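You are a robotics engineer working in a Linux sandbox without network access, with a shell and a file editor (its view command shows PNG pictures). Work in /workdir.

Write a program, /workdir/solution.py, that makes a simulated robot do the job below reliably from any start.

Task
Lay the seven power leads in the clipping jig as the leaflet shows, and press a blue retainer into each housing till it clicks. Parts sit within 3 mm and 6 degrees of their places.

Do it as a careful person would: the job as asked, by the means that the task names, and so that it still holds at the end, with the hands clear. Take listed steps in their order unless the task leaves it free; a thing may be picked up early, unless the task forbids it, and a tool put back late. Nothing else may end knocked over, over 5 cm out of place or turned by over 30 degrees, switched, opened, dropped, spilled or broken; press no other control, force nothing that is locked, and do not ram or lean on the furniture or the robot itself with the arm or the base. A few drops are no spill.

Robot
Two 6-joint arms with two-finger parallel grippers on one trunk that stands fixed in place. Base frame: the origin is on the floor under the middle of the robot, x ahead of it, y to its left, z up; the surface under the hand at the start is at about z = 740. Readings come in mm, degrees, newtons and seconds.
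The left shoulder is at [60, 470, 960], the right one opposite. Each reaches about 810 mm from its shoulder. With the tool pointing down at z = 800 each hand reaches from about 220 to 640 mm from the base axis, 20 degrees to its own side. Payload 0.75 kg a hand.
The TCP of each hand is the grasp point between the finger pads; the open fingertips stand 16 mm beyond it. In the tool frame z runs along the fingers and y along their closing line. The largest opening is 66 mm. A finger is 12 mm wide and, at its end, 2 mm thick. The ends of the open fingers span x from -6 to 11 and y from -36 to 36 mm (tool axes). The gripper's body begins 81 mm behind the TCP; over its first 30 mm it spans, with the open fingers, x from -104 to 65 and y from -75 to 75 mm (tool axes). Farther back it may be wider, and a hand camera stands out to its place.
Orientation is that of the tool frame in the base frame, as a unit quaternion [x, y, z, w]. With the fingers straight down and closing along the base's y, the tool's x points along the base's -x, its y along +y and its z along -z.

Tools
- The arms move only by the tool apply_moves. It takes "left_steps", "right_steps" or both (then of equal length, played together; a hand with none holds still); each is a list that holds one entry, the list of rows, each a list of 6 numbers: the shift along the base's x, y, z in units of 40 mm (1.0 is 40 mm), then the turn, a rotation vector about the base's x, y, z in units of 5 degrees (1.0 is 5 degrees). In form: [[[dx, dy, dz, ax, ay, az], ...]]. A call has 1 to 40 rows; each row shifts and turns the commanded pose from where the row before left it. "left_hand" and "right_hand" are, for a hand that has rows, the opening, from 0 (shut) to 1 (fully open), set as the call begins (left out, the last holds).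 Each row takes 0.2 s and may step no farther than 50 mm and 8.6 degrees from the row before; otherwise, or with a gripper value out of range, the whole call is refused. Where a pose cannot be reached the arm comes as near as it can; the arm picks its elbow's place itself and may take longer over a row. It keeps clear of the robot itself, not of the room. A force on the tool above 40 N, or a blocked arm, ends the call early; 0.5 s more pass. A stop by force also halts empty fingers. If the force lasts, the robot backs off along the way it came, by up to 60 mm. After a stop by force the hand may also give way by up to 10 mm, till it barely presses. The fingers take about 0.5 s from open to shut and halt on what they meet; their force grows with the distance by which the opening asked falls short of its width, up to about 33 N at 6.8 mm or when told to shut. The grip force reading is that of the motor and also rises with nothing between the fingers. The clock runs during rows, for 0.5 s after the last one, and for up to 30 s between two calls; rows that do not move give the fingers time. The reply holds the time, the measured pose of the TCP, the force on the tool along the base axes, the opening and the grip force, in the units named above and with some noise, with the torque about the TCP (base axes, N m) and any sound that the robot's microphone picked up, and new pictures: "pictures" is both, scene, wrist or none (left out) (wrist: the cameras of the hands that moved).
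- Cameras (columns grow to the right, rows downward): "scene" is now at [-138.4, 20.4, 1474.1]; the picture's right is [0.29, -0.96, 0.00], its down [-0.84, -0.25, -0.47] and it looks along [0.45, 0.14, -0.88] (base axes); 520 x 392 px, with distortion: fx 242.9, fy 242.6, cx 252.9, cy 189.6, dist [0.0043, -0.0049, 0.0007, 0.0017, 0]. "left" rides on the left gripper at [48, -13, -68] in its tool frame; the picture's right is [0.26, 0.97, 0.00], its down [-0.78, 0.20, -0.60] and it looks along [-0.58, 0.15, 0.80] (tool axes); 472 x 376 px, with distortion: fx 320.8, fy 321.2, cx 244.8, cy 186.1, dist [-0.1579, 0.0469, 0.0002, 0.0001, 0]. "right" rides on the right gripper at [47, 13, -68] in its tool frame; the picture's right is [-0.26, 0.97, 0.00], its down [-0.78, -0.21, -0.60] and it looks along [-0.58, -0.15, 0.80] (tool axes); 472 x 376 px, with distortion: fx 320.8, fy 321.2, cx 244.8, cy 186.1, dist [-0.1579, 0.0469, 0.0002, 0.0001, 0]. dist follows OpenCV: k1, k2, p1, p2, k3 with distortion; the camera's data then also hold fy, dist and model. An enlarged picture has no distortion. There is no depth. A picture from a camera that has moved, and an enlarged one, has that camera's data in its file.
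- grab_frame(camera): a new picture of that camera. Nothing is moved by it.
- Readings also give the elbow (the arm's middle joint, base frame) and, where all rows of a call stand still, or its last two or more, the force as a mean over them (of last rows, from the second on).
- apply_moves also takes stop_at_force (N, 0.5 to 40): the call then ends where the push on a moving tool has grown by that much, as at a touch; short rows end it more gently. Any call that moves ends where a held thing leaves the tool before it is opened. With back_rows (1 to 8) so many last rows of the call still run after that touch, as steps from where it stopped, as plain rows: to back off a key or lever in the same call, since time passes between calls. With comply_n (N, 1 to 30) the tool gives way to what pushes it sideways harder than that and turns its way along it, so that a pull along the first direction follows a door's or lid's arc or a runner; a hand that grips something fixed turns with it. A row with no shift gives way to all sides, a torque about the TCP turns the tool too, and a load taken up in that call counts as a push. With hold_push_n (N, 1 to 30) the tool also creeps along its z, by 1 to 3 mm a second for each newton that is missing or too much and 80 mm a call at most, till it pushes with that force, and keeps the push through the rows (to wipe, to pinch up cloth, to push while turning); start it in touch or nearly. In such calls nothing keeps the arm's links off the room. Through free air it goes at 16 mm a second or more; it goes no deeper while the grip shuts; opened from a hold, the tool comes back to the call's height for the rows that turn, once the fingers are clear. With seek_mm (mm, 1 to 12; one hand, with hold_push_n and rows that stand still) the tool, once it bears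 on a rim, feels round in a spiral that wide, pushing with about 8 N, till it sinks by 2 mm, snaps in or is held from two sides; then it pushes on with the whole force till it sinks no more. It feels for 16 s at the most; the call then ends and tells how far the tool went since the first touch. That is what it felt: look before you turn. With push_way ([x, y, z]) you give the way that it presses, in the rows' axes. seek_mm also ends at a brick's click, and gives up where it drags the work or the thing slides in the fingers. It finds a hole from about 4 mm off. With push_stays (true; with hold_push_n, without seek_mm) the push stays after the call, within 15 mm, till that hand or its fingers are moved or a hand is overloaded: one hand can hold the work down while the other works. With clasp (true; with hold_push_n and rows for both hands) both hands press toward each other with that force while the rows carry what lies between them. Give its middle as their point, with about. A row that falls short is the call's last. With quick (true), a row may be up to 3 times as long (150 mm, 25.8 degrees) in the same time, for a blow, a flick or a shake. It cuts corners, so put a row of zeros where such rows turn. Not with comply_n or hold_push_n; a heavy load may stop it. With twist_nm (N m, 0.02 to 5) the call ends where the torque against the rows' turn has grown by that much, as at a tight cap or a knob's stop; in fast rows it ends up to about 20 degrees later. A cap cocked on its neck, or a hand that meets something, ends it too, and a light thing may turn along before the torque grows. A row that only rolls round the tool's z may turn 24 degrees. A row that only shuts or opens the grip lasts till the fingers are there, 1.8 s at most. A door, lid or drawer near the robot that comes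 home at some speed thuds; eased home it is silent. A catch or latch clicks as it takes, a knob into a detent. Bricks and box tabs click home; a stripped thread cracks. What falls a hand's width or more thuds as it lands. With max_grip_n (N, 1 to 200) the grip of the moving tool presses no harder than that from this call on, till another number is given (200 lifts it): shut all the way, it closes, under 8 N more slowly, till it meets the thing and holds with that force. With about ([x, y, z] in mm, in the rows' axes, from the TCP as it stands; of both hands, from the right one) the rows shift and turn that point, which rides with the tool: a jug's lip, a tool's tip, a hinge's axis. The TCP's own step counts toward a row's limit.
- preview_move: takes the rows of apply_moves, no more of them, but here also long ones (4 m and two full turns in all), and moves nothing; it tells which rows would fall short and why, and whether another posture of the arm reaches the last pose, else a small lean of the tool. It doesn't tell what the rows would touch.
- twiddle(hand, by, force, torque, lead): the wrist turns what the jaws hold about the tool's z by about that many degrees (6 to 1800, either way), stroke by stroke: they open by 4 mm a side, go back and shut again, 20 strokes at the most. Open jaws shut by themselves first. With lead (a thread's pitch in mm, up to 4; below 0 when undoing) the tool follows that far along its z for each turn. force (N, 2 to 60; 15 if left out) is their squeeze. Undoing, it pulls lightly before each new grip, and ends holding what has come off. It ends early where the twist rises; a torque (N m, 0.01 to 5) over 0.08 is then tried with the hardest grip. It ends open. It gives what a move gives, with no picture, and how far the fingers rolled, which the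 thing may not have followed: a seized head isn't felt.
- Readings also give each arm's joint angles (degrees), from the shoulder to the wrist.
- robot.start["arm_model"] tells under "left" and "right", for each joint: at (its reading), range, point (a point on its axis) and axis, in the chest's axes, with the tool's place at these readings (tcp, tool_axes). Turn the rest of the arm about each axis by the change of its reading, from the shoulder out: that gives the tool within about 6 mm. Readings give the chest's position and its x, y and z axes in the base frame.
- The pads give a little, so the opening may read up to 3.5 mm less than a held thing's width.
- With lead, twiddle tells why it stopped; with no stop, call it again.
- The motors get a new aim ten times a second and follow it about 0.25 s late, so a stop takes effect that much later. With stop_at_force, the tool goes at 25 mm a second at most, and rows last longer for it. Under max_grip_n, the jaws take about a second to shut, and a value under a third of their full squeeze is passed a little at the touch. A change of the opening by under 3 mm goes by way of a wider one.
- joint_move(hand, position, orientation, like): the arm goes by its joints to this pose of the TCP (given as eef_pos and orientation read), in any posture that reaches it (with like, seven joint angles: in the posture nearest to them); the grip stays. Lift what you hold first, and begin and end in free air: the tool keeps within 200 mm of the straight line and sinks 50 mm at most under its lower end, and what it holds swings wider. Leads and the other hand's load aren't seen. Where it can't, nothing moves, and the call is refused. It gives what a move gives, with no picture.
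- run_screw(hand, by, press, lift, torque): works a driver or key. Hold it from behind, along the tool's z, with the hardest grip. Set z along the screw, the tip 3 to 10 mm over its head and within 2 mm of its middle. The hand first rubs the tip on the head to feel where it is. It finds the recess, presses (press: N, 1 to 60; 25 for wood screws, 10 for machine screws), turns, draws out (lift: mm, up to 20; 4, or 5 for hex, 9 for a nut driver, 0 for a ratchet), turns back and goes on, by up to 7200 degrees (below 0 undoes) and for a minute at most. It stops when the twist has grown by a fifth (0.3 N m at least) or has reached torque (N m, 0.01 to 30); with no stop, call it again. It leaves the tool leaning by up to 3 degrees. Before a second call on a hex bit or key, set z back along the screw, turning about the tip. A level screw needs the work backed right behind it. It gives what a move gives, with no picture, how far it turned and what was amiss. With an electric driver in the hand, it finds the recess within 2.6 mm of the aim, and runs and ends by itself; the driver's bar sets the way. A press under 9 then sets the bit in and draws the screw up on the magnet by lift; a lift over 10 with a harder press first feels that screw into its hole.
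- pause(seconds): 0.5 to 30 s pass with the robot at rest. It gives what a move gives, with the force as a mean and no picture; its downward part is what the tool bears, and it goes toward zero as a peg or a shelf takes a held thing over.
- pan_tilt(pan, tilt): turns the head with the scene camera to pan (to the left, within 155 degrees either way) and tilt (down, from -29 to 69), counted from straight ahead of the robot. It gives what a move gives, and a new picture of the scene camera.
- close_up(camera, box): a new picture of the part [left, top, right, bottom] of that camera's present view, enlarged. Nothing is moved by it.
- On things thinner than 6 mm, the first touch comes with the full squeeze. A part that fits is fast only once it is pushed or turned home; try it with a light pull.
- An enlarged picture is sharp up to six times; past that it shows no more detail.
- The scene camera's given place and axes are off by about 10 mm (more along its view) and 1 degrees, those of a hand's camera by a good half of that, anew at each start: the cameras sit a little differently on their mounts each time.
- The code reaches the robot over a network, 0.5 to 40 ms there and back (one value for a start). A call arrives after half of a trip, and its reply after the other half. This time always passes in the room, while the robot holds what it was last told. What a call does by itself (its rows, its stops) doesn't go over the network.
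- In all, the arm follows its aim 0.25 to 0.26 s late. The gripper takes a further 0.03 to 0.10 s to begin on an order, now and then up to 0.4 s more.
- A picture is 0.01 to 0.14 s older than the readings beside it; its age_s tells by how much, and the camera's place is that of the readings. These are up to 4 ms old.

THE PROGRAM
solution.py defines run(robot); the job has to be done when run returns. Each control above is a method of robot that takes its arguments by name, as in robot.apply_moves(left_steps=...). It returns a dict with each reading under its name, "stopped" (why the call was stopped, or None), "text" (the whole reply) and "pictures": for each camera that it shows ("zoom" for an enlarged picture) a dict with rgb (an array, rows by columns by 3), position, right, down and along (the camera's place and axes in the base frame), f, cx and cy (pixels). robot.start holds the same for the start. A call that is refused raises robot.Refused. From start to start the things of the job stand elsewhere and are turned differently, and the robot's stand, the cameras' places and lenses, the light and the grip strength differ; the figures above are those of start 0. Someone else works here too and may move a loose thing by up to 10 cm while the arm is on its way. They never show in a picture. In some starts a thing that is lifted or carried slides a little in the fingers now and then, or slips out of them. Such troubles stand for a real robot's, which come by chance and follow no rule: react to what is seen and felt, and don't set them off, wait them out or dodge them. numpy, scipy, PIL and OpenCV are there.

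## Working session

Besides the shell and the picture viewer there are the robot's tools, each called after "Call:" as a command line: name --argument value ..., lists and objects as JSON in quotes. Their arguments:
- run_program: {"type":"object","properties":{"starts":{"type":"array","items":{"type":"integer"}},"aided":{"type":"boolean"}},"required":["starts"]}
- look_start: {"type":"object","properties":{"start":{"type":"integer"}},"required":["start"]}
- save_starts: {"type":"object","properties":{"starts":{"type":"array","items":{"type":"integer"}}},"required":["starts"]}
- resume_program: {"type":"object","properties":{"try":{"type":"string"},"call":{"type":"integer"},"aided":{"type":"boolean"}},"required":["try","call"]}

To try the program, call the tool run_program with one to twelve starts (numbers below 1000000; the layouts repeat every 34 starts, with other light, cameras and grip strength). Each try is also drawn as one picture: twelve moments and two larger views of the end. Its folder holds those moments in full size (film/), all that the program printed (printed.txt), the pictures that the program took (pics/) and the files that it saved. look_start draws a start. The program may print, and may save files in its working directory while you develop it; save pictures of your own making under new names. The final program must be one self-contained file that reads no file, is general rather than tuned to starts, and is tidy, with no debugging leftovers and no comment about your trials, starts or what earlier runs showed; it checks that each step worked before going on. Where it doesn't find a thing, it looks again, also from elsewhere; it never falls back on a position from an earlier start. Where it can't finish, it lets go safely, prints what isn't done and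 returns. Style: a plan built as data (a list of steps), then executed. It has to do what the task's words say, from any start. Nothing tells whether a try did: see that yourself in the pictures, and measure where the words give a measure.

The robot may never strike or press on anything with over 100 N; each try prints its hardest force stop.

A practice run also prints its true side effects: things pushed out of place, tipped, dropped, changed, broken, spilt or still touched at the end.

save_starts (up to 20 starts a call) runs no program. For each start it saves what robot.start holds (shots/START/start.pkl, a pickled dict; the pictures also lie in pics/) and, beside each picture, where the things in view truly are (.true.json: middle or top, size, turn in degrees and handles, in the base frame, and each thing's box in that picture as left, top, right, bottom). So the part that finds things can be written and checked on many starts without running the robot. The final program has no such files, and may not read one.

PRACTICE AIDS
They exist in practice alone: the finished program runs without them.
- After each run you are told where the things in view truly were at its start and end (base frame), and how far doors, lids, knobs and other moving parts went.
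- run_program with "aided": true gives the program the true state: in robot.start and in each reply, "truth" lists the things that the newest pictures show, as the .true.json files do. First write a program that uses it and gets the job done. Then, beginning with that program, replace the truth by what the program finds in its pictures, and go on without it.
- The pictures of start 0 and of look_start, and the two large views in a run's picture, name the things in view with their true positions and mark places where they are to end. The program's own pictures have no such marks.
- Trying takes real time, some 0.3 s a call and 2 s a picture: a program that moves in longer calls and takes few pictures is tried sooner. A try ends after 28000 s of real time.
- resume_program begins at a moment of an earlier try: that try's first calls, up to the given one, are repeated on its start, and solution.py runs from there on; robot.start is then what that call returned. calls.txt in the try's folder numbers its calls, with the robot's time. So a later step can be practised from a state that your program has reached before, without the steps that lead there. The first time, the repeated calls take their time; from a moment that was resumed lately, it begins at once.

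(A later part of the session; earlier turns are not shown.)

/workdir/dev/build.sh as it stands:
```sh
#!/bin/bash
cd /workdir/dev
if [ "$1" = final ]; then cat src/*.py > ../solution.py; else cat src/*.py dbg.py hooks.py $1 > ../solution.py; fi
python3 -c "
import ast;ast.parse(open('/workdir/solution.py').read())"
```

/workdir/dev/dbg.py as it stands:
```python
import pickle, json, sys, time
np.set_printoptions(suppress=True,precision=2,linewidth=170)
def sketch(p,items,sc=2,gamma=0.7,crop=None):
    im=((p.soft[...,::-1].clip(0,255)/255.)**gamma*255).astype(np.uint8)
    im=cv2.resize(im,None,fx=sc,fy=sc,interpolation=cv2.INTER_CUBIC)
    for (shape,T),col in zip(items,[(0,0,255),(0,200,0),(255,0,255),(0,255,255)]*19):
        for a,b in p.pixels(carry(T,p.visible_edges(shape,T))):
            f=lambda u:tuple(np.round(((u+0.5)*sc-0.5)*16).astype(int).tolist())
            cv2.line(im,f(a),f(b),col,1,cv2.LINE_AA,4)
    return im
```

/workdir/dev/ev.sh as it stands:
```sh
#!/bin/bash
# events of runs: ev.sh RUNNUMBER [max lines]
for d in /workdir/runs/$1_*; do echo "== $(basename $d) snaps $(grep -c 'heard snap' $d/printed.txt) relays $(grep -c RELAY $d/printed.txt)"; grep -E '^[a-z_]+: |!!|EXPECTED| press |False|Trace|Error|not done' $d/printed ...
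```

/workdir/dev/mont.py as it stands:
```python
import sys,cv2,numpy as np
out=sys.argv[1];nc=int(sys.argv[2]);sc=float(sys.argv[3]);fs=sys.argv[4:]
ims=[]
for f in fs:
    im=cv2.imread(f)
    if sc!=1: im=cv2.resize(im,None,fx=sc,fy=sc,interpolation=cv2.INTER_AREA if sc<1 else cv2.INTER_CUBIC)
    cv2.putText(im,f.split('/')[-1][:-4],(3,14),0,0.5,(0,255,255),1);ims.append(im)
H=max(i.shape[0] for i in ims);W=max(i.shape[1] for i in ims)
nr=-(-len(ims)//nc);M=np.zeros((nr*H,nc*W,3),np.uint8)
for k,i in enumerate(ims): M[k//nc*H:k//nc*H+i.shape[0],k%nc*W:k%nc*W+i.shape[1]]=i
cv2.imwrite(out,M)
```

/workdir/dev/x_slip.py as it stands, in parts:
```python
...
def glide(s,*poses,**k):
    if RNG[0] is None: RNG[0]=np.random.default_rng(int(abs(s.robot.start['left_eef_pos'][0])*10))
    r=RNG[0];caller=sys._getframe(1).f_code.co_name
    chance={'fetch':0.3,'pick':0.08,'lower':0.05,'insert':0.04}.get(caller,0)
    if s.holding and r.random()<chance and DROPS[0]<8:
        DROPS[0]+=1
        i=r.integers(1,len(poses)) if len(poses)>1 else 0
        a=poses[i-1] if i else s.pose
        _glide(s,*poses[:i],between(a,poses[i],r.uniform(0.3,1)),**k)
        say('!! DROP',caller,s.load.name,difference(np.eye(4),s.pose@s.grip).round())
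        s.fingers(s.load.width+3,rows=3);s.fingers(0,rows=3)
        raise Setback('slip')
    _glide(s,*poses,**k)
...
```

Call:
run_program --starts '[35,37,39,41]'

```text
start 35: the program ran to its end; ended at 799 s after 756 calls; force stops 0; side effects: none; picture: runs/026_start35/film.png
truly, at the start (base frame, mm): power lead middle [444.0, 288.0, 750.0], turned -99.0 degrees; power lead middle [461.0, 339.0, 750.0], turned -87.0 degrees; power lead middle [636.0, 344.0, 750.0], turned -56.0 degrees; power lead middle [403.0, -67.0, 750.0], turned -80.0 degrees; power lead middle [340.0, -149.0, 750.0], turned -70.0 degrees; power lead middle [565.0, -214.0, 750.0], turned -54.0 degrees; power lead middle [482.0, -231.0, 750.0], turned -91.0 degrees; power lead retainer middle [254.0, 288.0, 754.0], turned -79.0 degrees; power lead retainer middle [259.0, 249.0, 754.0], turned -83.0 degrees; power lead retainer middle [264.0, 209.0, 754.0], turned -80.0 degrees; power lead retainer middle [269.0, 170.0, 754.0], turned -82.0 degrees; power lead retainer middle [275.0, 130.0, 754.0], turned -80.0 degrees; power lead retainer middle [280.0, 90.0, 754.0], turned -81.0 degrees; power lead retainer middle [285.0, 52.0, 754.0], turned -89.0 degrees; retainer rest middle [269.0, 170.0, 745.0], turned -83.0 degrees; pink lead small plug middle [351.0, 464.0, 746.0], turned -90.0 degrees
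truly, at the end (base frame, mm): power lead middle [477.0, 135.0, 758.0], turned -90.0 degrees; power lead middle [477.0, 175.0, 758.0], turned -90.0 degrees; power lead middle [476.0, 215.0, 759.0], turned -90.0 degrees; power lead middle [477.0, 95.0, 758.0], turned -90.0 degrees; power lead middle [477.0, 55.0, 758.0], turned -90.0 degrees; power lead middle [477.0, 15.0, 758.0], turned -90.0 degrees; power lead middle [477.0, -24.0, 758.0], turned -90.0 degrees; power lead retainer middle [472.0, 175.0, 758.0], turned -90.0 degrees; power lead retainer middle [472.0, 135.0, 758.0], turned -90.0 degrees; power lead retainer middle [472.0, 95.0, 758.0], turned -90.0 degrees; power lead retainer middle [472.0, 55.0, 759.0], turned -90.0 degrees; power lead retainer middle [472.0, 15.0, 759.0], turned -90.0 degrees; power lead retainer middle [472.0, -24.0, 759.0], turned -90.0 degrees; pink lead small plug middle [351.0, 464.0, 746.0], turned -90.0 degrees; pink test lead middle [298.0, 482.0, 743.0]; orange lead small plug middle [351.0, 543.0, 746.0], turned -90.0 degrees
ll 754
 794.5 clip 3 call 754
 796.9   mv r tip [ -76.2 -128.    80. ] err [1.6 0.4 0. ] b [0. 0. 0.] F [ 1.  1. -5.] w 52.8
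 798.7 left errors [-30.44  -2.13  -0.74  -0.1    0.08   0.26  -0.79  -0.23  -0.12   0.81  -1.16   0.14  -0.03  -0.06   0.14  -0.01   4.12   1.64   0.66   0.24   0.14   0.03]
 798.7 right errors [-25.99  -1.72  -0.32   0.01   0.    -0.16   1.05   0.25  -0.27  -2.65   1.2   -0.72  -0.07  -0.04  -0.21   0.49   2.79   0.29   0.7    0.03  -0.08  -0.07]
============================================================================================================================================================================================================================================================================================================================================================================================================================================================================================================================================================================================================================================================================================================================================================================================================================================================================================================================================================================================================================================================================================================================================================================================================================================================================================================================================================================================================================================================================================================================================================================================================================================================================================================================================================================================================================================================================================================================================================================================================================================================
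 798.7 END [3, 3, 3, 3, 3, 3, 3] calls 756

start 37: the program ran to its end; ended at 727 s after 691 calls; force stops 0; side effects: none; picture: runs/026_start37/film.png
truly, at the start (base frame, mm): power lead middle [539.0, 333.0, 750.0], turned -102.0 degrees; power lead middle [369.0, 397.0, 750.0], turned -86.0 degrees; power lead middle [582.0, 453.0, 750.0], turned -82.0 degrees; power lead middle [431.0, -31.0, 750.0], turned -103.0 degrees; power lead middle [345.0, -113.0, 750.0], turned -59.0 degrees; power lead middle [476.0, -92.0, 750.0], turned -109.0 degrees; power lead middle [526.0, -183.0, 750.0], turned -83.0 degrees; power lead retainer middle [289.0, 214.0, 754.0], turned -94.0 degrees; power lead retainer middle [284.0, 175.0, 754.0], turned -98.0 degrees; power lead retainer middle [279.0, 135.0, 754.0], turned -95.0 degrees; power lead retainer middle [274.0, 95.0, 754.0], turned -97.0 degrees; power lead retainer middle [268.0, 55.0, 754.0], turned -95.0 degrees; power lead retainer middle [263.0, 16.0, 754.0], turned -96.0 degrees; power lead retainer middle [258.0, -22.0, 754.0], turned -103.0 degrees; pink lead large plug middle [400.0, 544.0, 747.0], turned -90.0 degrees; pink lead small plug middle [351.0, 514.0, 746.0], turned -90.0 degrees
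truly, at the end (base frame, mm): power lead middle [477.0, 185.0, 758.0], turned -90.0 degrees; power lead middle [477.0, 225.0, 758.0], turned -91.0 degrees; power lead middle [477.0, 265.0, 758.0], turned -90.0 degrees; power lead middle [477.0, 145.0, 758.0], turned -91.0 degrees; power lead middle [476.0, 65.0, 758.0], turned -91.0 degrees; power lead middle [477.0, 105.0, 758.0], turned -89.0 degrees; power lead middle [477.0, 25.0, 758.0], turned -90.0 degrees; power lead retainer middle [472.0, 25.0, 759.0], turned -90.0 degrees; power lead retainer middle [472.0, 185.0, 759.0], turned -90.0 degrees; power lead retainer middle [472.0, 145.0, 759.0], turned -91.0 degrees; power lead retainer middle [472.0, 105.0, 758.0], turned -89.0 degrees; power lead retainer middle [471.0, 65.0, 759.0], turned -91.0 degrees; pink lead small plug middle [351.0, 514.0, 746.0], turned -90.0 degrees; pink test lead middle [298.0, 532.0, 743.0]; pink lead large plug middle [400.0, 544.0, 747.0], turned -90.0 degrees; orange lead small plug middle [351.0, 593.0, 746.0], turned -90.0 degrees
2.8 clip 2 call 689
 722.8 clip 3 call 689
 725.2   mv l tip [ -73.2 -110.9   81.6] err [-0.1 -1.3  1.6] b [-0.5 -0.3  0.1] F [ 2. -1. -5.] w 52.8
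 727.1 left errors [ 4.61 -8.1  -0.59 -0.09  0.05  0.36  0.29 -0.36  0.22 -3.35  1.24 -4.34  0.03  0.1   0.01 -0.1   3.76  0.65 -0.14  0.01  0.96 -0.35]
 727.1 right errors [-13.61 -10.03   0.35   0.     0.01  -0.3   -0.08  -0.41   0.54  -0.47  -1.87   0.44   0.04  -0.05   0.29   0.22   1.95  -0.28   1.04  -0.1   -0.14   0.04]
============================================================================================================================================================================================================================================================================================================================================================================================================================================================================================================================================================================================================================================================================================================================================================================================================================================================================================================================================================================================================================================================================================================================================================================================================================================================================================================================================================================================================================================================================================================================================================================================================================================================================================================================================================================================================================================================================================================================================================================================================================================================
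 727.1 END [3, 3, 3, 3, 3, 3, 3] calls 691

start 39: the program ran to its end; ended at 786 s after 742 calls; force stops 0; side effects: none; picture: runs/026_start39/film.png
truly, at the start (base frame, mm): power lead middle [445.0, 333.0, 750.0], turned -90.0 degrees; power lead middle [393.0, 411.0, 750.0], turned -57.0 degrees; power lead middle [511.0, 403.0, 750.0], turned -80.0 degrees; power lead middle [473.0, -34.0, 750.0], turned -99.0 degrees; power lead middle [575.0, -44.0, 750.0], turned -66.0 degrees; power lead middle [659.0, -88.0, 750.0], turned -64.0 degrees; power lead middle [452.0, -160.0, 750.0], turned -91.0 degrees; power lead retainer middle [311.0, 197.0, 754.0], turned -85.0 degrees; power lead retainer middle [312.0, 158.0, 754.0], turned -89.0 degrees; power lead retainer middle [313.0, 117.0, 754.0], turned -85.0 degrees; power lead retainer middle [314.0, 78.0, 754.0], turned -88.0 degrees; power lead retainer middle [315.0, 37.0, 754.0], turned -85.0 degrees; power lead retainer middle [317.0, -3.0, 754.0], turned -86.0 degrees; power lead retainer middle [318.0, -41.0, 754.0], turned -94.0 degrees; retainer rest middle [314.0, 78.0, 745.0], turned -88.0 degrees; pink lead small plug middle [401.0, 514.0, 746.0], turned -90.0 degrees
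truly, at the end (base frame, mm): power lead middle [527.0, 185.0, 758.0], turned -90.0 degrees; power lead middle [527.0, 266.0, 758.0], turned -90.0 degrees; power lead middle [526.0, 225.0, 758.0], turned -90.0 degrees; power lead middle [527.0, 145.0, 758.0], turned -90.0 degrees; power lead middle [527.0, 105.0, 758.0], turned -90.0 degrees; power lead middle [527.0, 65.0, 758.0], turned -90.0 degrees; power lead middle [527.0, 25.0, 758.0], turned -90.0 degrees; power lead retainer middle [522.0, 145.0, 758.0], turned -90.0 degrees; power lead retainer middle [522.0, 105.0, 759.0], turned -90.0 degrees; power lead retainer middle [522.0, 65.0, 759.0], turned -90.0 degrees; power lead retainer middle [522.0, 25.0, 758.0], turned -90.0 degrees; pink test lead middle [348.0, 532.0, 743.0]; pink lead small plug middle [401.0, 514.0, 746.0], turned -90.0 degrees; orange lead small plug middle [401.0, 593.0, 746.0], turned -90.0 degrees; pink lead large plug middle [450.0, 544.0, 747.0], turned -90.0 degrees; orange test lead middle [348.0, 611.0, 743.0]
.7 clip 1 call 740
 781.7 clip 2 call 740
 781.7 clip 3 call 740
 784.1   mv l tip [ -75.9 -108.1   80.1] err [-0.3  0.   0.1] b [ 0.1  0.2 -0.3] F [ 2. -0. -5.] w 52.9
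 786.2 left errors [-9.94 11.02 -0.08 -0.01 -0.02  0.15  0.47  0.04 -0.07  0.1  -0.91  5.08  0.05 -0.19 -0.05 -0.06  3.78  0.22 -0.24 -0.18  0.24  0.37]
 786.2 right errors [ 8.56  8.15  0.02 -0.01 -0.03 -0.18 -0.41 -0.11 -0.18  1.87  3.53 -2.72  0.02  0.02  0.09 -0.43  2.72  1.82  1.6   0.04 -0.39 -0.22]
============================================================================================================================================================================================================================================================================================================================================================================================================================================================================================================================================================================================================================================================================================================================================================================================================================================================================================================================================================================================================================================================================================================================================================================================================================================================================================================================================================================================================================================================================================================================================================================================================================================================================================================================================================================================================================================================================================================================================================================================================================================================
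 786.2 END [3, 3, 3, 3, 3, 3, 3] calls 742

start 41: the program ran to its end; ended at 798 s after 753 calls; force stops 0; side effects: none; picture: runs/026_start41/film.png
truly, at the start (base frame, mm): power lead middle [574.0, 158.0, 750.0], turned -127.0 degrees; power lead middle [609.0, 232.0, 750.0], turned -102.0 degrees; power lead middle [528.0, 313.0, 750.0], turned -73.0 degrees; power lead middle [582.0, -191.0, 750.0], turned -104.0 degrees; power lead middle [413.0, -205.0, 750.0], turned -103.0 degrees; power lead middle [661.0, -264.0, 750.0], turned -85.0 degrees; power lead middle [396.0, -290.0, 750.0], turned -94.0 degrees; power lead retainer middle [310.0, 196.0, 754.0], turned -90.0 degrees; power lead retainer middle [308.0, 157.0, 754.0], turned -95.0 degrees; power lead retainer middle [305.0, 117.0, 754.0], turned -91.0 degrees; power lead retainer middle [302.0, 77.0, 754.0], turned -94.0 degrees; power lead retainer middle [299.0, 37.0, 754.0], turned -91.0 degrees; power lead retainer middle [297.0, -3.0, 754.0], turned -92.0 degrees; power lead retainer middle [294.0, -41.0, 754.0], turned -100.0 degrees; retainer rest middle [302.0, 77.0, 745.0], turned -94.0 degrees; pink lead small plug middle [401.0, 364.0, 746.0], turned -90.0 degrees
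truly, at the end (base frame, mm): power lead middle [527.0, 35.0, 758.0], turned -90.0 degrees; power lead middle [526.0, 75.0, 759.0], turned -90.0 degrees; power lead middle [526.0, 115.0, 759.0], turned -90.0 degrees; power lead middle [527.0, -5.0, 758.0], turned -90.0 degrees; power lead middle [527.0, -45.0, 758.0], turned -90.0 degrees; power lead middle [526.0, -85.0, 758.0], turned -92.0 degrees; power lead middle [527.0, -125.0, 758.0], turned -90.0 degrees; power lead retainer middle [522.0, 115.0, 759.0], turned -90.0 degrees; power lead retainer middle [521.0, 75.0, 759.0], turned -90.0 degrees; power lead retainer middle [522.0, 35.0, 759.0], turned -90.0 degrees; orange test lead middle [348.0, 461.0, 743.0]; green test lead middle [348.0, 540.0, 743.0]; orange lead small plug middle [401.0, 443.0, 746.0], turned -90.0 degrees; green lead small plug middle [401.0, 522.0, 746.0], turned -90.0 degrees; pink test lead middle [348.0, 382.0, 743.0]; orange lead large plug middle [450.0, 473.0, 747.0], turned -90.0 degrees
751
 794.0 clip -2 call 751
 794.0 clip -3 call 751
 796.4   mv l tip [-77.1 128.1  81.4] err [ 0.2 -0.   1.4] b [0. 0. 0.] F [ 3. -3. -5.] w 52.9
 798.1 left errors [-11.32  -0.08  -0.53  -0.05   0.02   0.06  -0.43   0.01  -0.43  -2.05  -1.61   1.33  -0.09  -0.01   0.04   0.38   1.61   0.89   0.19   0.29   0.02   0.09]
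 798.1 right errors [-9.55 -9.29  0.27 -0.01 -0.02 -0.63 -1.14 -0.24  0.38  2.57  0.97 -0.26 -0.05  0.09  0.05  0.08  2.91  0.45  0.47 -0.12 -0.32  0.01]
============================================================================================================================================================================================================================================================================================================================================================================================================================================================================================================================================================================================================================================================================================================================================================================================================================================================================================================================================================================================================================================================================================================================================================================================================================================================================================================================================================================================================================================================================================================================================================================================================================================================================================================================================================================================================================================================================================================================================================================================================================================================
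 798.1 END [3, 3, 3, 3, 3, 3, 3] calls 753
```

```bash
cd /workdir/dev; ./ev.sh 026 40 | grep -v ': slip'
```

```text
== 026_start35 snaps 7 relays 1
 114.0 !! DROP fetch lead [-84. 194.  29.  -0.  -0.  -9.]
 138.2 !! DROP fetch lead [-84. 110.  27.   0.  -0.  -4.]
 217.1 !! DROP fetch lead [ -85. -118.   28.    0.   -0.   -0.]
 273.9 !! DROP fetch lead [-117. -117.   27.    2.   -0.    8.]
 330.5 !! DROP fetch lead [ -57. -327.   27.    0.   -0.   -1.]
 394.1 !! DROP lower lead [-42. -80.  13.  -0.  -0.   0.]
 458.2 !! DROP pick retainer [-223.  -46.   10.    0.    2.    1.]
 561.7 !! DROP pick retainer [-230.   38.   17.    0.   -1.   11.]
 577.2    spotted [-229.82   38.69   -0.33    0.31   -0.47   11.47] False
== 026_start37 snaps 7 relays 1
  85.5 !! DROP fetch lead [-146.  252.   27.    0.   -0.    4.]
 147.1 !! DROP lower lead [-42.  40.  14.   0.  -0.   0.]
 162.0 examined 1 1 EXPECTED 0
 277.4 !! DROP lower lead [-43. -79.  17.   0.  -0.  -0.]
 337.3 !! DROP pick lead [  14. -329.    5.    0.   -0.    8.]
 361.8 !! DROP fetch lead [ -30. -329.   29.    1.    0.    7.]
 577.8 !! DROP insert retainer [-81.  41.  20.   0.   0.  -0.]
 593.1    spotted [-81.97  40.08   3.58  -0.39  -0.2    0.12] False
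== 026_start39 snaps 7 relays 2
 114.5 !! DROP fetch lead [-98.  94.  28.   0.  -0.  -0.]
 139.4 !! DROP fetch lead [-92.  55.  28.   3.   1.   3.]
 188.5 !! DROP pick lead [ -90. -177.   10.    1.    0.   -9.]
 332.5 !! DROP fetch lead [ -86. -119.   27.    0.   -1.    0.]
 422.6 !! DROP fetch retainer [-241. -187.   27.    0.    1.   -4.]
 484.8 !! DROP fetch retainer [-243. -149.   29.    0.    0.    4.]
 618.0 !! DROP pick retainer [-242.  -29.   12.   -0.    0.    5.]
 641.0 !! DROP pick retainer [-242.  -31.   25.   -0.    0.    5.]
== 026_start41 snaps 7 relays 0
 164.8 !! DROP fetch lead [-83. 191.  27.  -0.  -0.  -8.]
 219.5 !! DROP fetch lead [-150. -200.   28.    0.   -0.  -13.]
 277.0 !! DROP fetch lead [-87. 112.  28.  -0.  -0. -22.]
 301.2 !! DROP fetch lead [-85.  73.  28.  -3.   0. -17.]
 327.4 !! DROP lower lead [-51.  39.  20.   0.  -0.  -0.]
 363.2 !! DROP lower lead [-44.  39.  18.   0.  -0.  -0.]
 388.9 !! DROP fetch lead [ -39. -185.   27.   -0.   -0.  -14.]
 452.1 !! DROP pick lead [-43.  36.  21. -24.   1.  -1.]
```

```bash
cd /workdir/dev; sed -i "s/chance={'fetch':0.3,'pick':0.08,'lower':0.05,'insert':0.04}.get(caller,0)/chance={'fetch':0.6,'insert':0.12}.get(caller,0)*(s.load is CLIP)/; s/DROPS\[0\]<8/DROPS[0]<10/; s/r.uniform(0.3,1)/r.uniform(0.15,1)/; s/i=r.integers(1,len(poses)) if len(poses)>1 else 0/i=r.choice([1,2,2,2]) if len(poses)>1 else 0/" x_slip.py; ./build.sh x_slip.py; cat x_slip.py | head -9
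```

```text
RNG=[None];DROPS=[0]
_glide=Hand.glide
def glide(s,*poses,**k):
    if RNG[0] is None: RNG[0]=np.random.default_rng(int(abs(s.robot.start['left_eef_pos'][0])*10))
    r=RNG[0];caller=sys._getframe(1).f_code.co_name
    chance={'fetch':0.6,'insert':0.12}.get(caller,0)*(s.load is CLIP)
    if s.holding and r.random()<chance and DROPS[0]<10:
        DROPS[0]+=1
        i=r.choice([1,2,2,2]) if len(poses)>1 else 0
```

Call:
run_program --starts '[46,47,48,49]'

```text
start 46: the program ran to its end; ended at 1000 s after 883 calls; force stops 0; side effects: none; picture: runs/027_start46/film.png
truly, at the start (base frame, mm): power lead middle [516.0, 185.0, 750.0], turned -101.0 degrees; power lead middle [510.0, 239.0, 750.0], turned -102.0 degrees; power lead middle [585.0, 296.0, 750.0], turned -117.0 degrees; power lead middle [619.0, -201.0, 750.0], turned -104.0 degrees; power lead middle [521.0, -218.0, 750.0], turned -78.0 degrees; power lead middle [479.0, -286.0, 750.0], turned -95.0 degrees; power lead middle [407.0, -331.0, 750.0], turned -89.0 degrees; power lead retainer middle [290.0, 223.0, 754.0], turned -80.0 degrees; power lead retainer middle [294.0, 184.0, 754.0], turned -85.0 degrees; power lead retainer middle [298.0, 144.0, 754.0], turned -81.0 degrees; power lead retainer middle [302.0, 104.0, 754.0], turned -84.0 degrees; power lead retainer middle [307.0, 64.0, 754.0], turned -81.0 degrees; power lead retainer middle [311.0, 24.0, 754.0], turned -82.0 degrees; power lead retainer middle [315.0, -14.0, 754.0], turned -90.0 degrees; retainer rest middle [302.0, 104.0, 745.0], turned -84.0 degrees; pink lead small plug middle [401.0, 364.0, 746.0], turned -90.0 degrees
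truly, at the end (base frame, mm): power lead middle [525.0, 35.0, 759.0], turned -89.0 degrees; power lead middle [526.0, 75.0, 759.0], turned -92.0 degrees; power lead middle [527.0, 115.0, 758.0], turned -90.0 degrees; power lead middle [527.0, -45.0, 758.0], turned -90.0 degrees; power lead middle [526.0, -85.0, 758.0], turned -90.0 degrees; power lead middle [526.0, -125.0, 758.0], turned -88.0 degrees; power lead middle [526.0, -5.0, 758.0], turned -91.0 degrees; power lead retainer middle [522.0, 115.0, 758.0], turned -90.0 degrees; power lead retainer middle [521.0, 75.0, 759.0], turned -92.0 degrees; power lead retainer middle [379.0, 42.0, 751.0], turned -76.0 degrees; orange test lead middle [348.0, 461.0, 743.0]; green test lead middle [348.0, 540.0, 743.0]; orange lead small plug middle [401.0, 443.0, 746.0], turned -90.0 degrees; green lead small plug middle [401.0, 522.0, 746.0], turned -90.0 degrees; pink test lead middle [348.0, 382.0, 743.0]; orange lead large plug middle [450.0, 473.0, 747.0], turned -90.0 degrees
.8   82.1] err [ 0.8 -1.2  2.1] b [-0.5  0.4 -0.1] F [ 1. -3. -4.] w 52.9
not done: nest 5 from the right lacks its retainer
1000.1 left errors [-18.42   4.71  -1.04  -0.01  -0.04   0.32  -0.16   0.12  -0.53  -0.36  -0.11  -1.33   0.06  -0.07   0.26   0.18   3.75  -0.46   0.82  -0.4   -0.18  -0.1 ]
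1000.1 right errors [-22.56   2.7   -0.07  -0.01  -0.01  -0.16   0.67   0.32  -0.3   -1.45  -1.41  -1.66  -0.12  -0.01  -0.03   0.54   1.9   -0.98   0.61   0.08   0.03  -0.09]
============================================================================================================================================================================================================================================================================================================================================================================================================================================================================================================================================================================================================================================================================================================================================================================================================================================================================================================================================================================================================================================================================================================================================================================================================================================================================================================================================================================================================================================================================================================================================================================================================================================================================================================================================================================================================================================================================================================================================================================================================================================================
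1000.1 END [3, 3, 3, 3, 1, 3, 3] calls 883

start 47: the program ran to its end; ended at 936 s after 871 calls; force stops 0; side effects: none; picture: runs/027_start47/film.png
truly, at the start (base frame, mm): power lead middle [442.0, 236.0, 750.0], turned -87.0 degrees; power lead middle [491.0, 280.0, 750.0], turned -98.0 degrees; power lead middle [394.0, 324.0, 750.0], turned -88.0 degrees; power lead middle [602.0, -71.0, 750.0], turned -59.0 degrees; power lead middle [405.0, -168.0, 750.0], turned -108.0 degrees; power lead middle [481.0, -231.0, 750.0], turned -118.0 degrees; power lead middle [376.0, -275.0, 750.0], turned -102.0 degrees; power lead retainer middle [234.0, 196.0, 754.0], turned -79.0 degrees; power lead retainer middle [238.0, 157.0, 754.0], turned -84.0 degrees; power lead retainer middle [243.0, 117.0, 754.0], turned -80.0 degrees; power lead retainer middle [248.0, 78.0, 754.0], turned -83.0 degrees; power lead retainer middle [253.0, 37.0, 754.0], turned -80.0 degrees; power lead retainer middle [258.0, -2.0, 754.0], turned -81.0 degrees; power lead retainer middle [262.0, -40.0, 754.0], turned -89.0 degrees; retainer rest middle [248.0, 78.0, 745.0], turned -83.0 degrees; pink lead small plug middle [351.0, 414.0, 746.0], turned -90.0 degrees
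truly, at the end (base frame, mm): power lead middle [477.0, 85.0, 758.0], turned -92.0 degrees; power lead middle [477.0, 125.0, 758.0], turned -90.0 degrees; power lead middle [477.0, 165.0, 758.0], turned -90.0 degrees; power lead middle [476.0, 45.0, 759.0], turned -90.0 degrees; power lead middle [477.0, 5.0, 758.0], turned -90.0 degrees; power lead middle [476.0, -35.0, 759.0], turned -90.0 degrees; power lead middle [475.0, -75.0, 759.0], turned -89.0 degrees; power lead retainer middle [472.0, 125.0, 759.0], turned -90.0 degrees; power lead retainer middle [472.0, 85.0, 759.0], turned -92.0 degrees; power lead retainer middle [472.0, 165.0, 758.0], turned -90.0 degrees; power lead retainer middle [470.0, -75.0, 759.0], turned -89.0 degrees; power lead retainer middle [471.0, 45.0, 759.0], turned -90.0 degrees; power lead retainer middle [471.0, -35.0, 759.0], turned -90.0 degrees; power lead retainer middle [472.0, 5.0, 759.0], turned -90.0 degrees; orange lead small plug middle [351.0, 493.0, 746.0], turned -90.0 degrees; orange test lead middle [298.0, 511.0, 743.0]
 869
 931.5 clip 1 call 869
 931.5 clip 2 call 869
 931.5 clip 3 call 869
 933.7   mv r tip [ -70.1 -130.8   80.7] err [1.2 0.8 0.7] b [0. 0. 0.] F [ 1.  2. -5.] w 52.8
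 935.5 left errors [ 6.69 -3.29 -0.2  -0.01 -0.   -0.21 -0.13 -0.04 -0.06 -0.76 -0.49  0.66 -0.16  0.07  0.03  0.05  2.73  0.6   0.35 -0.34  0.28  0.03]
 935.5 right errors [ 5.79 -4.09 -0.39  0.03  0.01 -0.32 -1.03 -0.24  0.11  2.11  1.09 -0.65 -0.09  0.13  0.15  0.22  2.06 -0.72  0.86 -0.3  -0.19 -0.03]
============================================================================================================================================================================================================================================================================================================================================================================================================================================================================================================================================================================================================================================================================================================================================================================================================================================================================================================================================================================================================================================================================================================================================================================================================================================================================================================================================================================================================================================================================================================================================================================================================================================================================================================================================================================================================================================================================================================================================================================================================================================================
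 935.5 END [3, 3, 3, 3, 3, 3, 3] calls 871

start 48: the program ran to its end; ended at 1633 s after 1458 calls; force stops 0; side effects: none; picture: runs/027_start48/film.png
truly, at the start (base frame, mm): power lead middle [537.0, 307.0, 750.0], turned -90.0 degrees; power lead middle [403.0, 353.0, 750.0], turned -80.0 degrees; power lead middle [591.0, 419.0, 750.0], turned -88.0 degrees; power lead middle [530.0, -15.0, 750.0], turned -90.0 degrees; power lead middle [451.0, -80.0, 750.0], turned -79.0 degrees; power lead middle [545.0, -84.0, 750.0], turned -56.0 degrees; power lead middle [427.0, -179.0, 750.0], turned -74.0 degrees; power lead retainer middle [238.0, 176.0, 754.0], turned -74.0 degrees; power lead retainer middle [246.0, 138.0, 754.0], turned -79.0 degrees; power lead retainer middle [255.0, 98.0, 754.0], turned -75.0 degrees; power lead retainer middle [263.0, 59.0, 754.0], turned -77.0 degrees; power lead retainer middle [272.0, 20.0, 754.0], turned -75.0 degrees; power lead retainer middle [281.0, -19.0, 754.0], turned -76.0 degrees; power lead retainer middle [289.0, -57.0, 754.0], turned -84.0 degrees; retainer rest middle [263.0, 59.0, 745.0], turned -78.0 degrees; pink lead small plug middle [351.0, 514.0, 746.0], turned -90.0 degrees
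truly, at the end (base frame, mm): power lead middle [477.0, 185.0, 758.0], turned -90.0 degrees; power lead middle [476.0, 225.0, 759.0], turned -90.0 degrees; power lead middle [476.0, 265.0, 759.0], turned -90.0 degrees; power lead middle [477.0, 145.0, 758.0], turned -90.0 degrees; power lead middle [477.0, 25.0, 758.0], turned -90.0 degrees; power lead middle [476.0, 105.0, 759.0], turned -90.0 degrees; power lead middle [476.0, 65.0, 758.0], turned -90.0 degrees; power lead retainer middle [452.0, 249.0, 753.0], turned 99.0 degrees; power lead retainer middle [472.0, 185.0, 759.0], turned -90.0 degrees; power lead retainer middle [387.0, 132.0, 758.0], turned 6.0 degrees; power lead retainer middle [472.0, 145.0, 758.0], turned -90.0 degrees; power lead retainer middle [304.0, 83.0, 744.0], turned -129.0 degrees; pink lead small plug middle [351.0, 514.0, 746.0], turned -90.0 degrees; pink test lead middle [298.0, 532.0, 743.0]; pink lead large plug middle [400.0, 544.0, 747.0], turned -90.0 degrees; orange lead small plug middle [351.0, 593.0, 746.0], turned -90.0 degrees
ht lacks its retainer
not done: nest 6 from the right lacks its retainer
not done: nest 7 from the right lacks its retainer
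1633.1 left errors [-14.51  -1.41   0.61   0.1   -0.09   0.44  -0.06   0.36   0.01  -0.22  -1.91   1.3    0.1   -0.21  -0.07  -0.22   0.07   1.83   1.17   0.23  -0.1    0.11]
1633.1 right errors [-13.55   0.42  -0.18   0.    -0.01  -0.12   0.57   0.19  -0.06  -2.53  -1.39   0.51  -0.14  -0.02  -0.1   -0.14   1.36  -0.16   1.92   0.09  -0.45   0.03]
============================================================================================================================================================================================================================================================================================================================================================================================================================================================================================================================================================================================================================================================================================================================================================================================================================================================================================================================================================================================================================================================================================================================================================================================================================================================================================================================================================================================================================================================================================================================================================================================================================================================================================================================================================================================================================================================================================================================================================================================================================================================
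1633.1 END [3, 3, 1, 3, 3, 1, 1] calls 1457

start 49: the program ran to its end; ended at 911 s after 828 calls; force stops 0; side effects: none; picture: runs/027_start49/film.png
truly, at the start (base frame, mm): power lead middle [619.0, 220.0, 750.0], turned -119.0 degrees; power lead middle [608.0, 341.0, 750.0], turned -83.0 degrees; power lead middle [645.0, 401.0, 750.0], turned -115.0 degrees; power lead middle [603.0, -95.0, 750.0], turned -76.0 degrees; power lead middle [405.0, -154.0, 750.0], turned -94.0 degrees; power lead middle [574.0, -154.0, 750.0], turned -80.0 degrees; power lead middle [415.0, -211.0, 750.0], turned -111.0 degrees; power lead retainer middle [348.0, 340.0, 754.0], turned -98.0 degrees; power lead retainer middle [340.0, 301.0, 754.0], turned -102.0 degrees; power lead retainer middle [332.0, 261.0, 754.0], turned -99.0 degrees; power lead retainer middle [324.0, 223.0, 754.0], turned -101.0 degrees; power lead retainer middle [316.0, 183.0, 754.0], turned -99.0 degrees; power lead retainer middle [308.0, 144.0, 754.0], turned -100.0 degrees; power lead retainer middle [301.0, 106.0, 754.0], turned -107.0 degrees; retainer rest middle [324.0, 223.0, 745.0], turned -101.0 degrees; pink lead small plug middle [401.0, 464.0, 746.0], turned -90.0 degrees
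truly, at the end (base frame, mm): power lead middle [527.0, 135.0, 758.0], turned -90.0 degrees; power lead middle [527.0, 175.0, 758.0], turned -91.0 degrees; power lead middle [527.0, 215.0, 758.0], turned -90.0 degrees; power lead middle [526.0, 95.0, 759.0], turned -90.0 degrees; power lead middle [526.0, 15.0, 759.0], turned -90.0 degrees; power lead middle [527.0, 55.0, 758.0], turned -90.0 degrees; power lead middle [526.0, -25.0, 758.0], turned -89.0 degrees; power lead retainer middle [522.0, 175.0, 759.0], turned -91.0 degrees; power lead retainer middle [522.0, 135.0, 758.0], turned -90.0 degrees; power lead retainer middle [522.0, 95.0, 759.0], turned -90.0 degrees; power lead retainer middle [522.0, 55.0, 758.0], turned -90.0 degrees; power lead retainer middle [521.0, 15.0, 759.0], turned -90.0 degrees; power lead retainer middle [521.0, -25.0, 759.0], turned -89.0 degrees; pink test lead middle [348.0, 482.0, 743.0]; pink lead small plug middle [401.0, 464.0, 746.0], turned -90.0 degrees; orange test lead middle [348.0, 561.0, 743.0]
826
 906.7 clip 3 call 826
 909.2   mv r tip [ -79.5 -138.4   79.4] err [ 0.3 -1.1 -0.6] b [0. 0. 0.] F [ 2.  2. -5.] w 52.8
 911.2 left errors [-11.29   7.52  -0.47  -0.03  -0.     0.31   0.4   -0.04   0.12  -0.58   0.46  -1.5    0.04  -0.04   0.1    0.12   3.29   0.03  -1.25  -0.     0.03  -0.11]
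 911.2 right errors [-14.77   3.17  -0.09  -0.01  -0.04  -0.49   0.05  -0.25   0.49   0.56  -2.25  -2.71   0.02   0.02   0.34  -0.08   1.39   0.72   1.65  -0.24  -0.38  -0.18]
============================================================================================================================================================================================================================================================================================================================================================================================================================================================================================================================================================================================================================================================================================================================================================================================================================================================================================================================================================================================================================================================================================================================================================================================================================================================================================================================================================================================================================================================================================================================================================================================================================================================================================================================================================================================================================================================================================================================================================================================================================================================
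 911.2 END [3, 3, 3, 3, 3, 3, 3] calls 828
```

```bash
cd /workdir/runs; for s in 46 48; do echo == $s; grep -E 'DROP|^[a-z]+: |approach.*retainer|spotted|sight retainer|examined' 027_start$s/printed.txt | grep -v ': slip' | awk '/DROP/{d=1} d' | sed 's/stretch.*//; s/  */ /g' | cut -c1-150 > /tmp/l$s; done; grep -v 'sight\|examined' /tmp/l46 | tail -48
```

```text
== 46
== 48
 482.2 !! DROP fetch retainer [-86. 39. 27. 0. 0. -0.]
 492.9 approach left retainer [-83. 39. 0. 0. 0. -2.] cost 0.0 grasp [ 0. -25. 0.] skew 0 end [-36. 40. 6. 0. 0. 0.] 
 498.9 spotted [-86.11 39.21 2.81 0.41 0. -0.63] True
 508.4 !! DROP fetch retainer [-87. 41. 27. 1. 0. -1.]
 518.5 approach right retainer [-252. 110. 2. 0. 0. 8.] cost 2.2 grasp [ 0. -30. 0.] skew 0 end [-36. 0. 6. 0. 0. 0.] 
 524.8 spotted [-253.86 110. -0.14 -0.11 0.24 6.83] True
 536.3 !! DROP fetch retainer [-107. 13. 27. -0. 0. 1.]
 545.5 approach right retainer [-248. 69. 2. 0. 0. 9.] cost 2.2 grasp [ 0. -30. 0.] skew 0 end [-36. 0. 6. 0. 0. 0.] 
 551.9 spotted [-249.26 69.77 -0.32 -0.14 0.31 9.24] True
 562.5 !! DROP fetch retainer [-188. 46. 30. 0. 0. 6.]
 572.0 approach right retainer [-178. 46. 2. 0. 0. 13.] cost 2.2 grasp [ 0. -30. 0.] skew 0 end [-36. 0. 6. 0. 0. 0.] 
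clip: the retainer is not where it was seen
 590.4 approach right retainer [-243. 27. 2. 0. 0. 8.] cost 2.2 grasp [ 0. -30. 0.] skew 0 end [-36. 0. 6. 0. 0. 0.] 
 596.7 spotted [-244.59 27.19 -0.28 -0.23 0.27 7.17] True
 627.2 approach right retainer [-105. 18. 0. 0. 0. -8.] cost 0.0 grasp [ 0. -25. 0.] skew 0 end [-36. -40. 6. 0. 0. 0.] 
 632.5 spotted [-106.13 18.2 -0.93 0.22 -0.3 -3.47] True
 648.7 !! DROP insert retainer [-64. -40. 7. 0. -0. 0.]
 663.7 approach right retainer [-103. 16. 0. 0. 0. 92.] cost 0.0 grasp [ 0. -25. 0.] skew 0 end [-36. -40. 6. 0. 0. 0.] 
 669.5 spotted [-106.66 21.8 1.49 0.4 -0.17 -2.43] False
 669.5 approach right retainer [-107. 22. 1. 0. -0. -2.] cost 0.0 grasp [ 0. -25. 0.] skew 0 end [-36. -40. 6. 0. 0. 0.] 
 676.0 spotted [-105.16 17.49 0.14 0.01 -0.25 -2.35] True
 706.9 approach right retainer [-237. -12. 2. 0. 0. 0.] cost 0.0 grasp [ 0. -25. 0.] skew 0 end [-36. -80. 6. 0. 0. 0.] 
 712.2 spotted [-238.77 -10.87 -0.06 -0.11 -0.03 -0.25] True
 725.9 !! DROP insert retainer [-81. -80. 20. 0. 0. -0.]
 734.6 approach right retainer [-79. -82. 0. 0. 0. 2.] cost 0.0 grasp [ 0. -25. 0.] skew 0 end [-36. -80. 6. 0. 0. 0.] 
 739.6 spotted [-82.6 -80.29 3.63 0.06 -0.05 -0.12] True
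 748.2 !! DROP fetch retainer [-85. -81. 27. -0. 0. 0.]
 757.1 approach right retainer [-81. -87. 0. 0. 0. 0.] cost 0.0 grasp [ 0. -25. 0.] skew 0 end [-36. -80. 6. 0. 0. 0.] 
 762.2 spotted [-82.65 -84.49 2.11 20.89 -2.13 0.43] True
 792.5 approach right retainer [-84. 41. 0. 0. 0. -6.] cost 19.4 grasp [ 0. -35. 0.] skew 8 end [ -36. -120. 6. 0. 0. 0.] 
 797.6 spotted [-85.77 40.77 2.52 -0.04 0.49 -1.22] True
 830.5 approach left retainer [-178. 46. 2. 0. 0. 13.] cost 0.0 grasp [ 0. -25. 0.] skew 0 end [-36. 40. 6. 0. 0. 0.] 
 838.1 spotted [-182.91 45.68 3.54 -0.14 -0. 13.21] True
clip: the retainer is not where it was seen
 851.5 approach left retainer [-179. 46. 2. 0. 0. 11.] cost 0.0 grasp [ 0. -25. 0.] skew 0 end [-36. 40. 6. 0. 0. 0.] 
clip: the retainer is not where it was seen
 867.7 approach left retainer [-179. 46. 2. 0. 0. 11.] cost 0.0 grasp [ 0. -25. 0.] skew 0 end [-36. 40. 6. 0. 0. 0.] 
clip: the retainer is not where it was seen
 883.9 approach left retainer [-179. 46. 2. 0. 0. 11.] cost 0.0 grasp [ 0. -25. 0.] skew 0 end [-36. 40. 6. 0. 0. 0.] 
clip: the retainer is not where it was seen
 933.6 approach left retainer [-178. 46. 2. 0. 0. 13.] cost 0.0 grasp [ 0. -25. 0.] skew 0 end [-36. 40. 6. 0. 0. 0.] 
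clip: the retainer is not where it was seen
 949.9 approach left retainer [-179. 46. 2. 0. 0. 11.] cost 0.0 grasp [ 0. -25. 0.] skew 0 end [-36. 40. 6. 0. 0. 0.] 
clip: the retainer is not where it was seen
 966.3 approach left retainer [-179. 46. 2. 0. 0. 11.] cost 0.0 grasp [ 0. -25. 0.] skew 0 end [-36. 40. 6. 0. 0. 0.] 
clip: the retainer is not where it was seen
 983.3 approach left retainer [-179. 46. 2. 0. 0. 11.] cost 0.0 grasp [ 0. -25. 0.] skew 0 end [-36. 40. 6. 0. 0. 0.] 
clip: the retainer is not where it was seen
```

```bash
cd /workdir/runs/027_start46; grep -A16 '830.5 approach' printed.txt | cut -c1-150;  python3 ../../dev/mont.py /tmp/m.png 3 0.6 $(printf 'fit%03d.jpg ' $(grep -A16 '830.5 approach' printed.txt | grep -o 'fit#[0-9]*' | cut -c5- | sed -n '1p;3p;5p;7p;8p'))
```

```text
 830.5 approach left retainer [-178.   46.    2.    0.    0.   13.] cost 0.0 grasp [  0. -25.   0.] skew 0 end [-36.  40.   6.   0.   0.   0.]  stretc
 832.9   mv r tip [ -59.4 -127.5   81.6] err [1.2 1.3 1.6] b [ 0.4 -0.5 -0.3] F [ 1. -0. -6.] w 53.1
 838.1   mv l tip [-205.5   41.2   45.1] err [-1.6  0.9 -0.9] b [0. 0. 0.] F [-1.  1.  2.] w 52.9
 838.1    sight retainer 0.77(-181,46,13)
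 838.1    fit#374 call 753 ret sup 0.69/75 d [-3.56  0.09 -1.26  1.89 -3.01  1.83] chi 1.4
 838.1    fit#375 call 753 ret sup 0.67/75 d [-4.43  1.18  0.14  1.13 -2.58  1.49] chi 1.3
 838.1    fit#376 call 753 ret sup 0.69/75 d [ -2.09  -1.44  -1.7  -14.18  -2.49   1.8 ] chi 2.3
 838.1    fit#377 call 753 ret sup 0.77/74 d [ -6.01   0.25  -0.57 -11.95  -2.99   0.82] chi 2.5
 838.1    fit#378 call 753 ret sup 0.77/81 d [-3.6   1.19 -0.29 16.59 -1.57 -0.3 ] chi 2.6
 838.1    fit#379 call 753 ret sup 0.72/81 d [-6.17  2.34 -0.52 16.53 -2.97 -0.43] chi 3.1
 838.1    fit#380 call 753 ret sup 0.36/113 d [ -7.76  -1.    -3.92   4.69 -20.28  -9.82] chi 3.5
 838.1    fit#381 call 753 ret sup 0.36/113 d [ -7.51  -1.93  -6.5    6.55 -19.63 -10.89] chi 3.6
 838.1    fit#382 call 753 ret sup 0.33/66 d [-2.72  8.25 13.16 15.21 -0.62  2.14] chi 3.9
 838.1    fit#383 call 753 ret sup 0.32/62 d [-1.65 10.76 12.11 17.59 -1.04  1.51] chi 3.8
 838.1    fit#384 call 753 ret sup 0.38/82 d [  0.87  10.02  -4.35 -13.99  -3.37  -8.07] chi 2.9
 838.1    fit#385 call 753 ret sup 0.43/82 d [-1.08  5.05 -1.84 -8.81  1.04 -1.33] chi 1.6
 838.1    fit#386 call 753 ret sup 0.47/79 d [-2.8  -2.29  7.3  12.27 11.13  4.56] chi 3.4
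```

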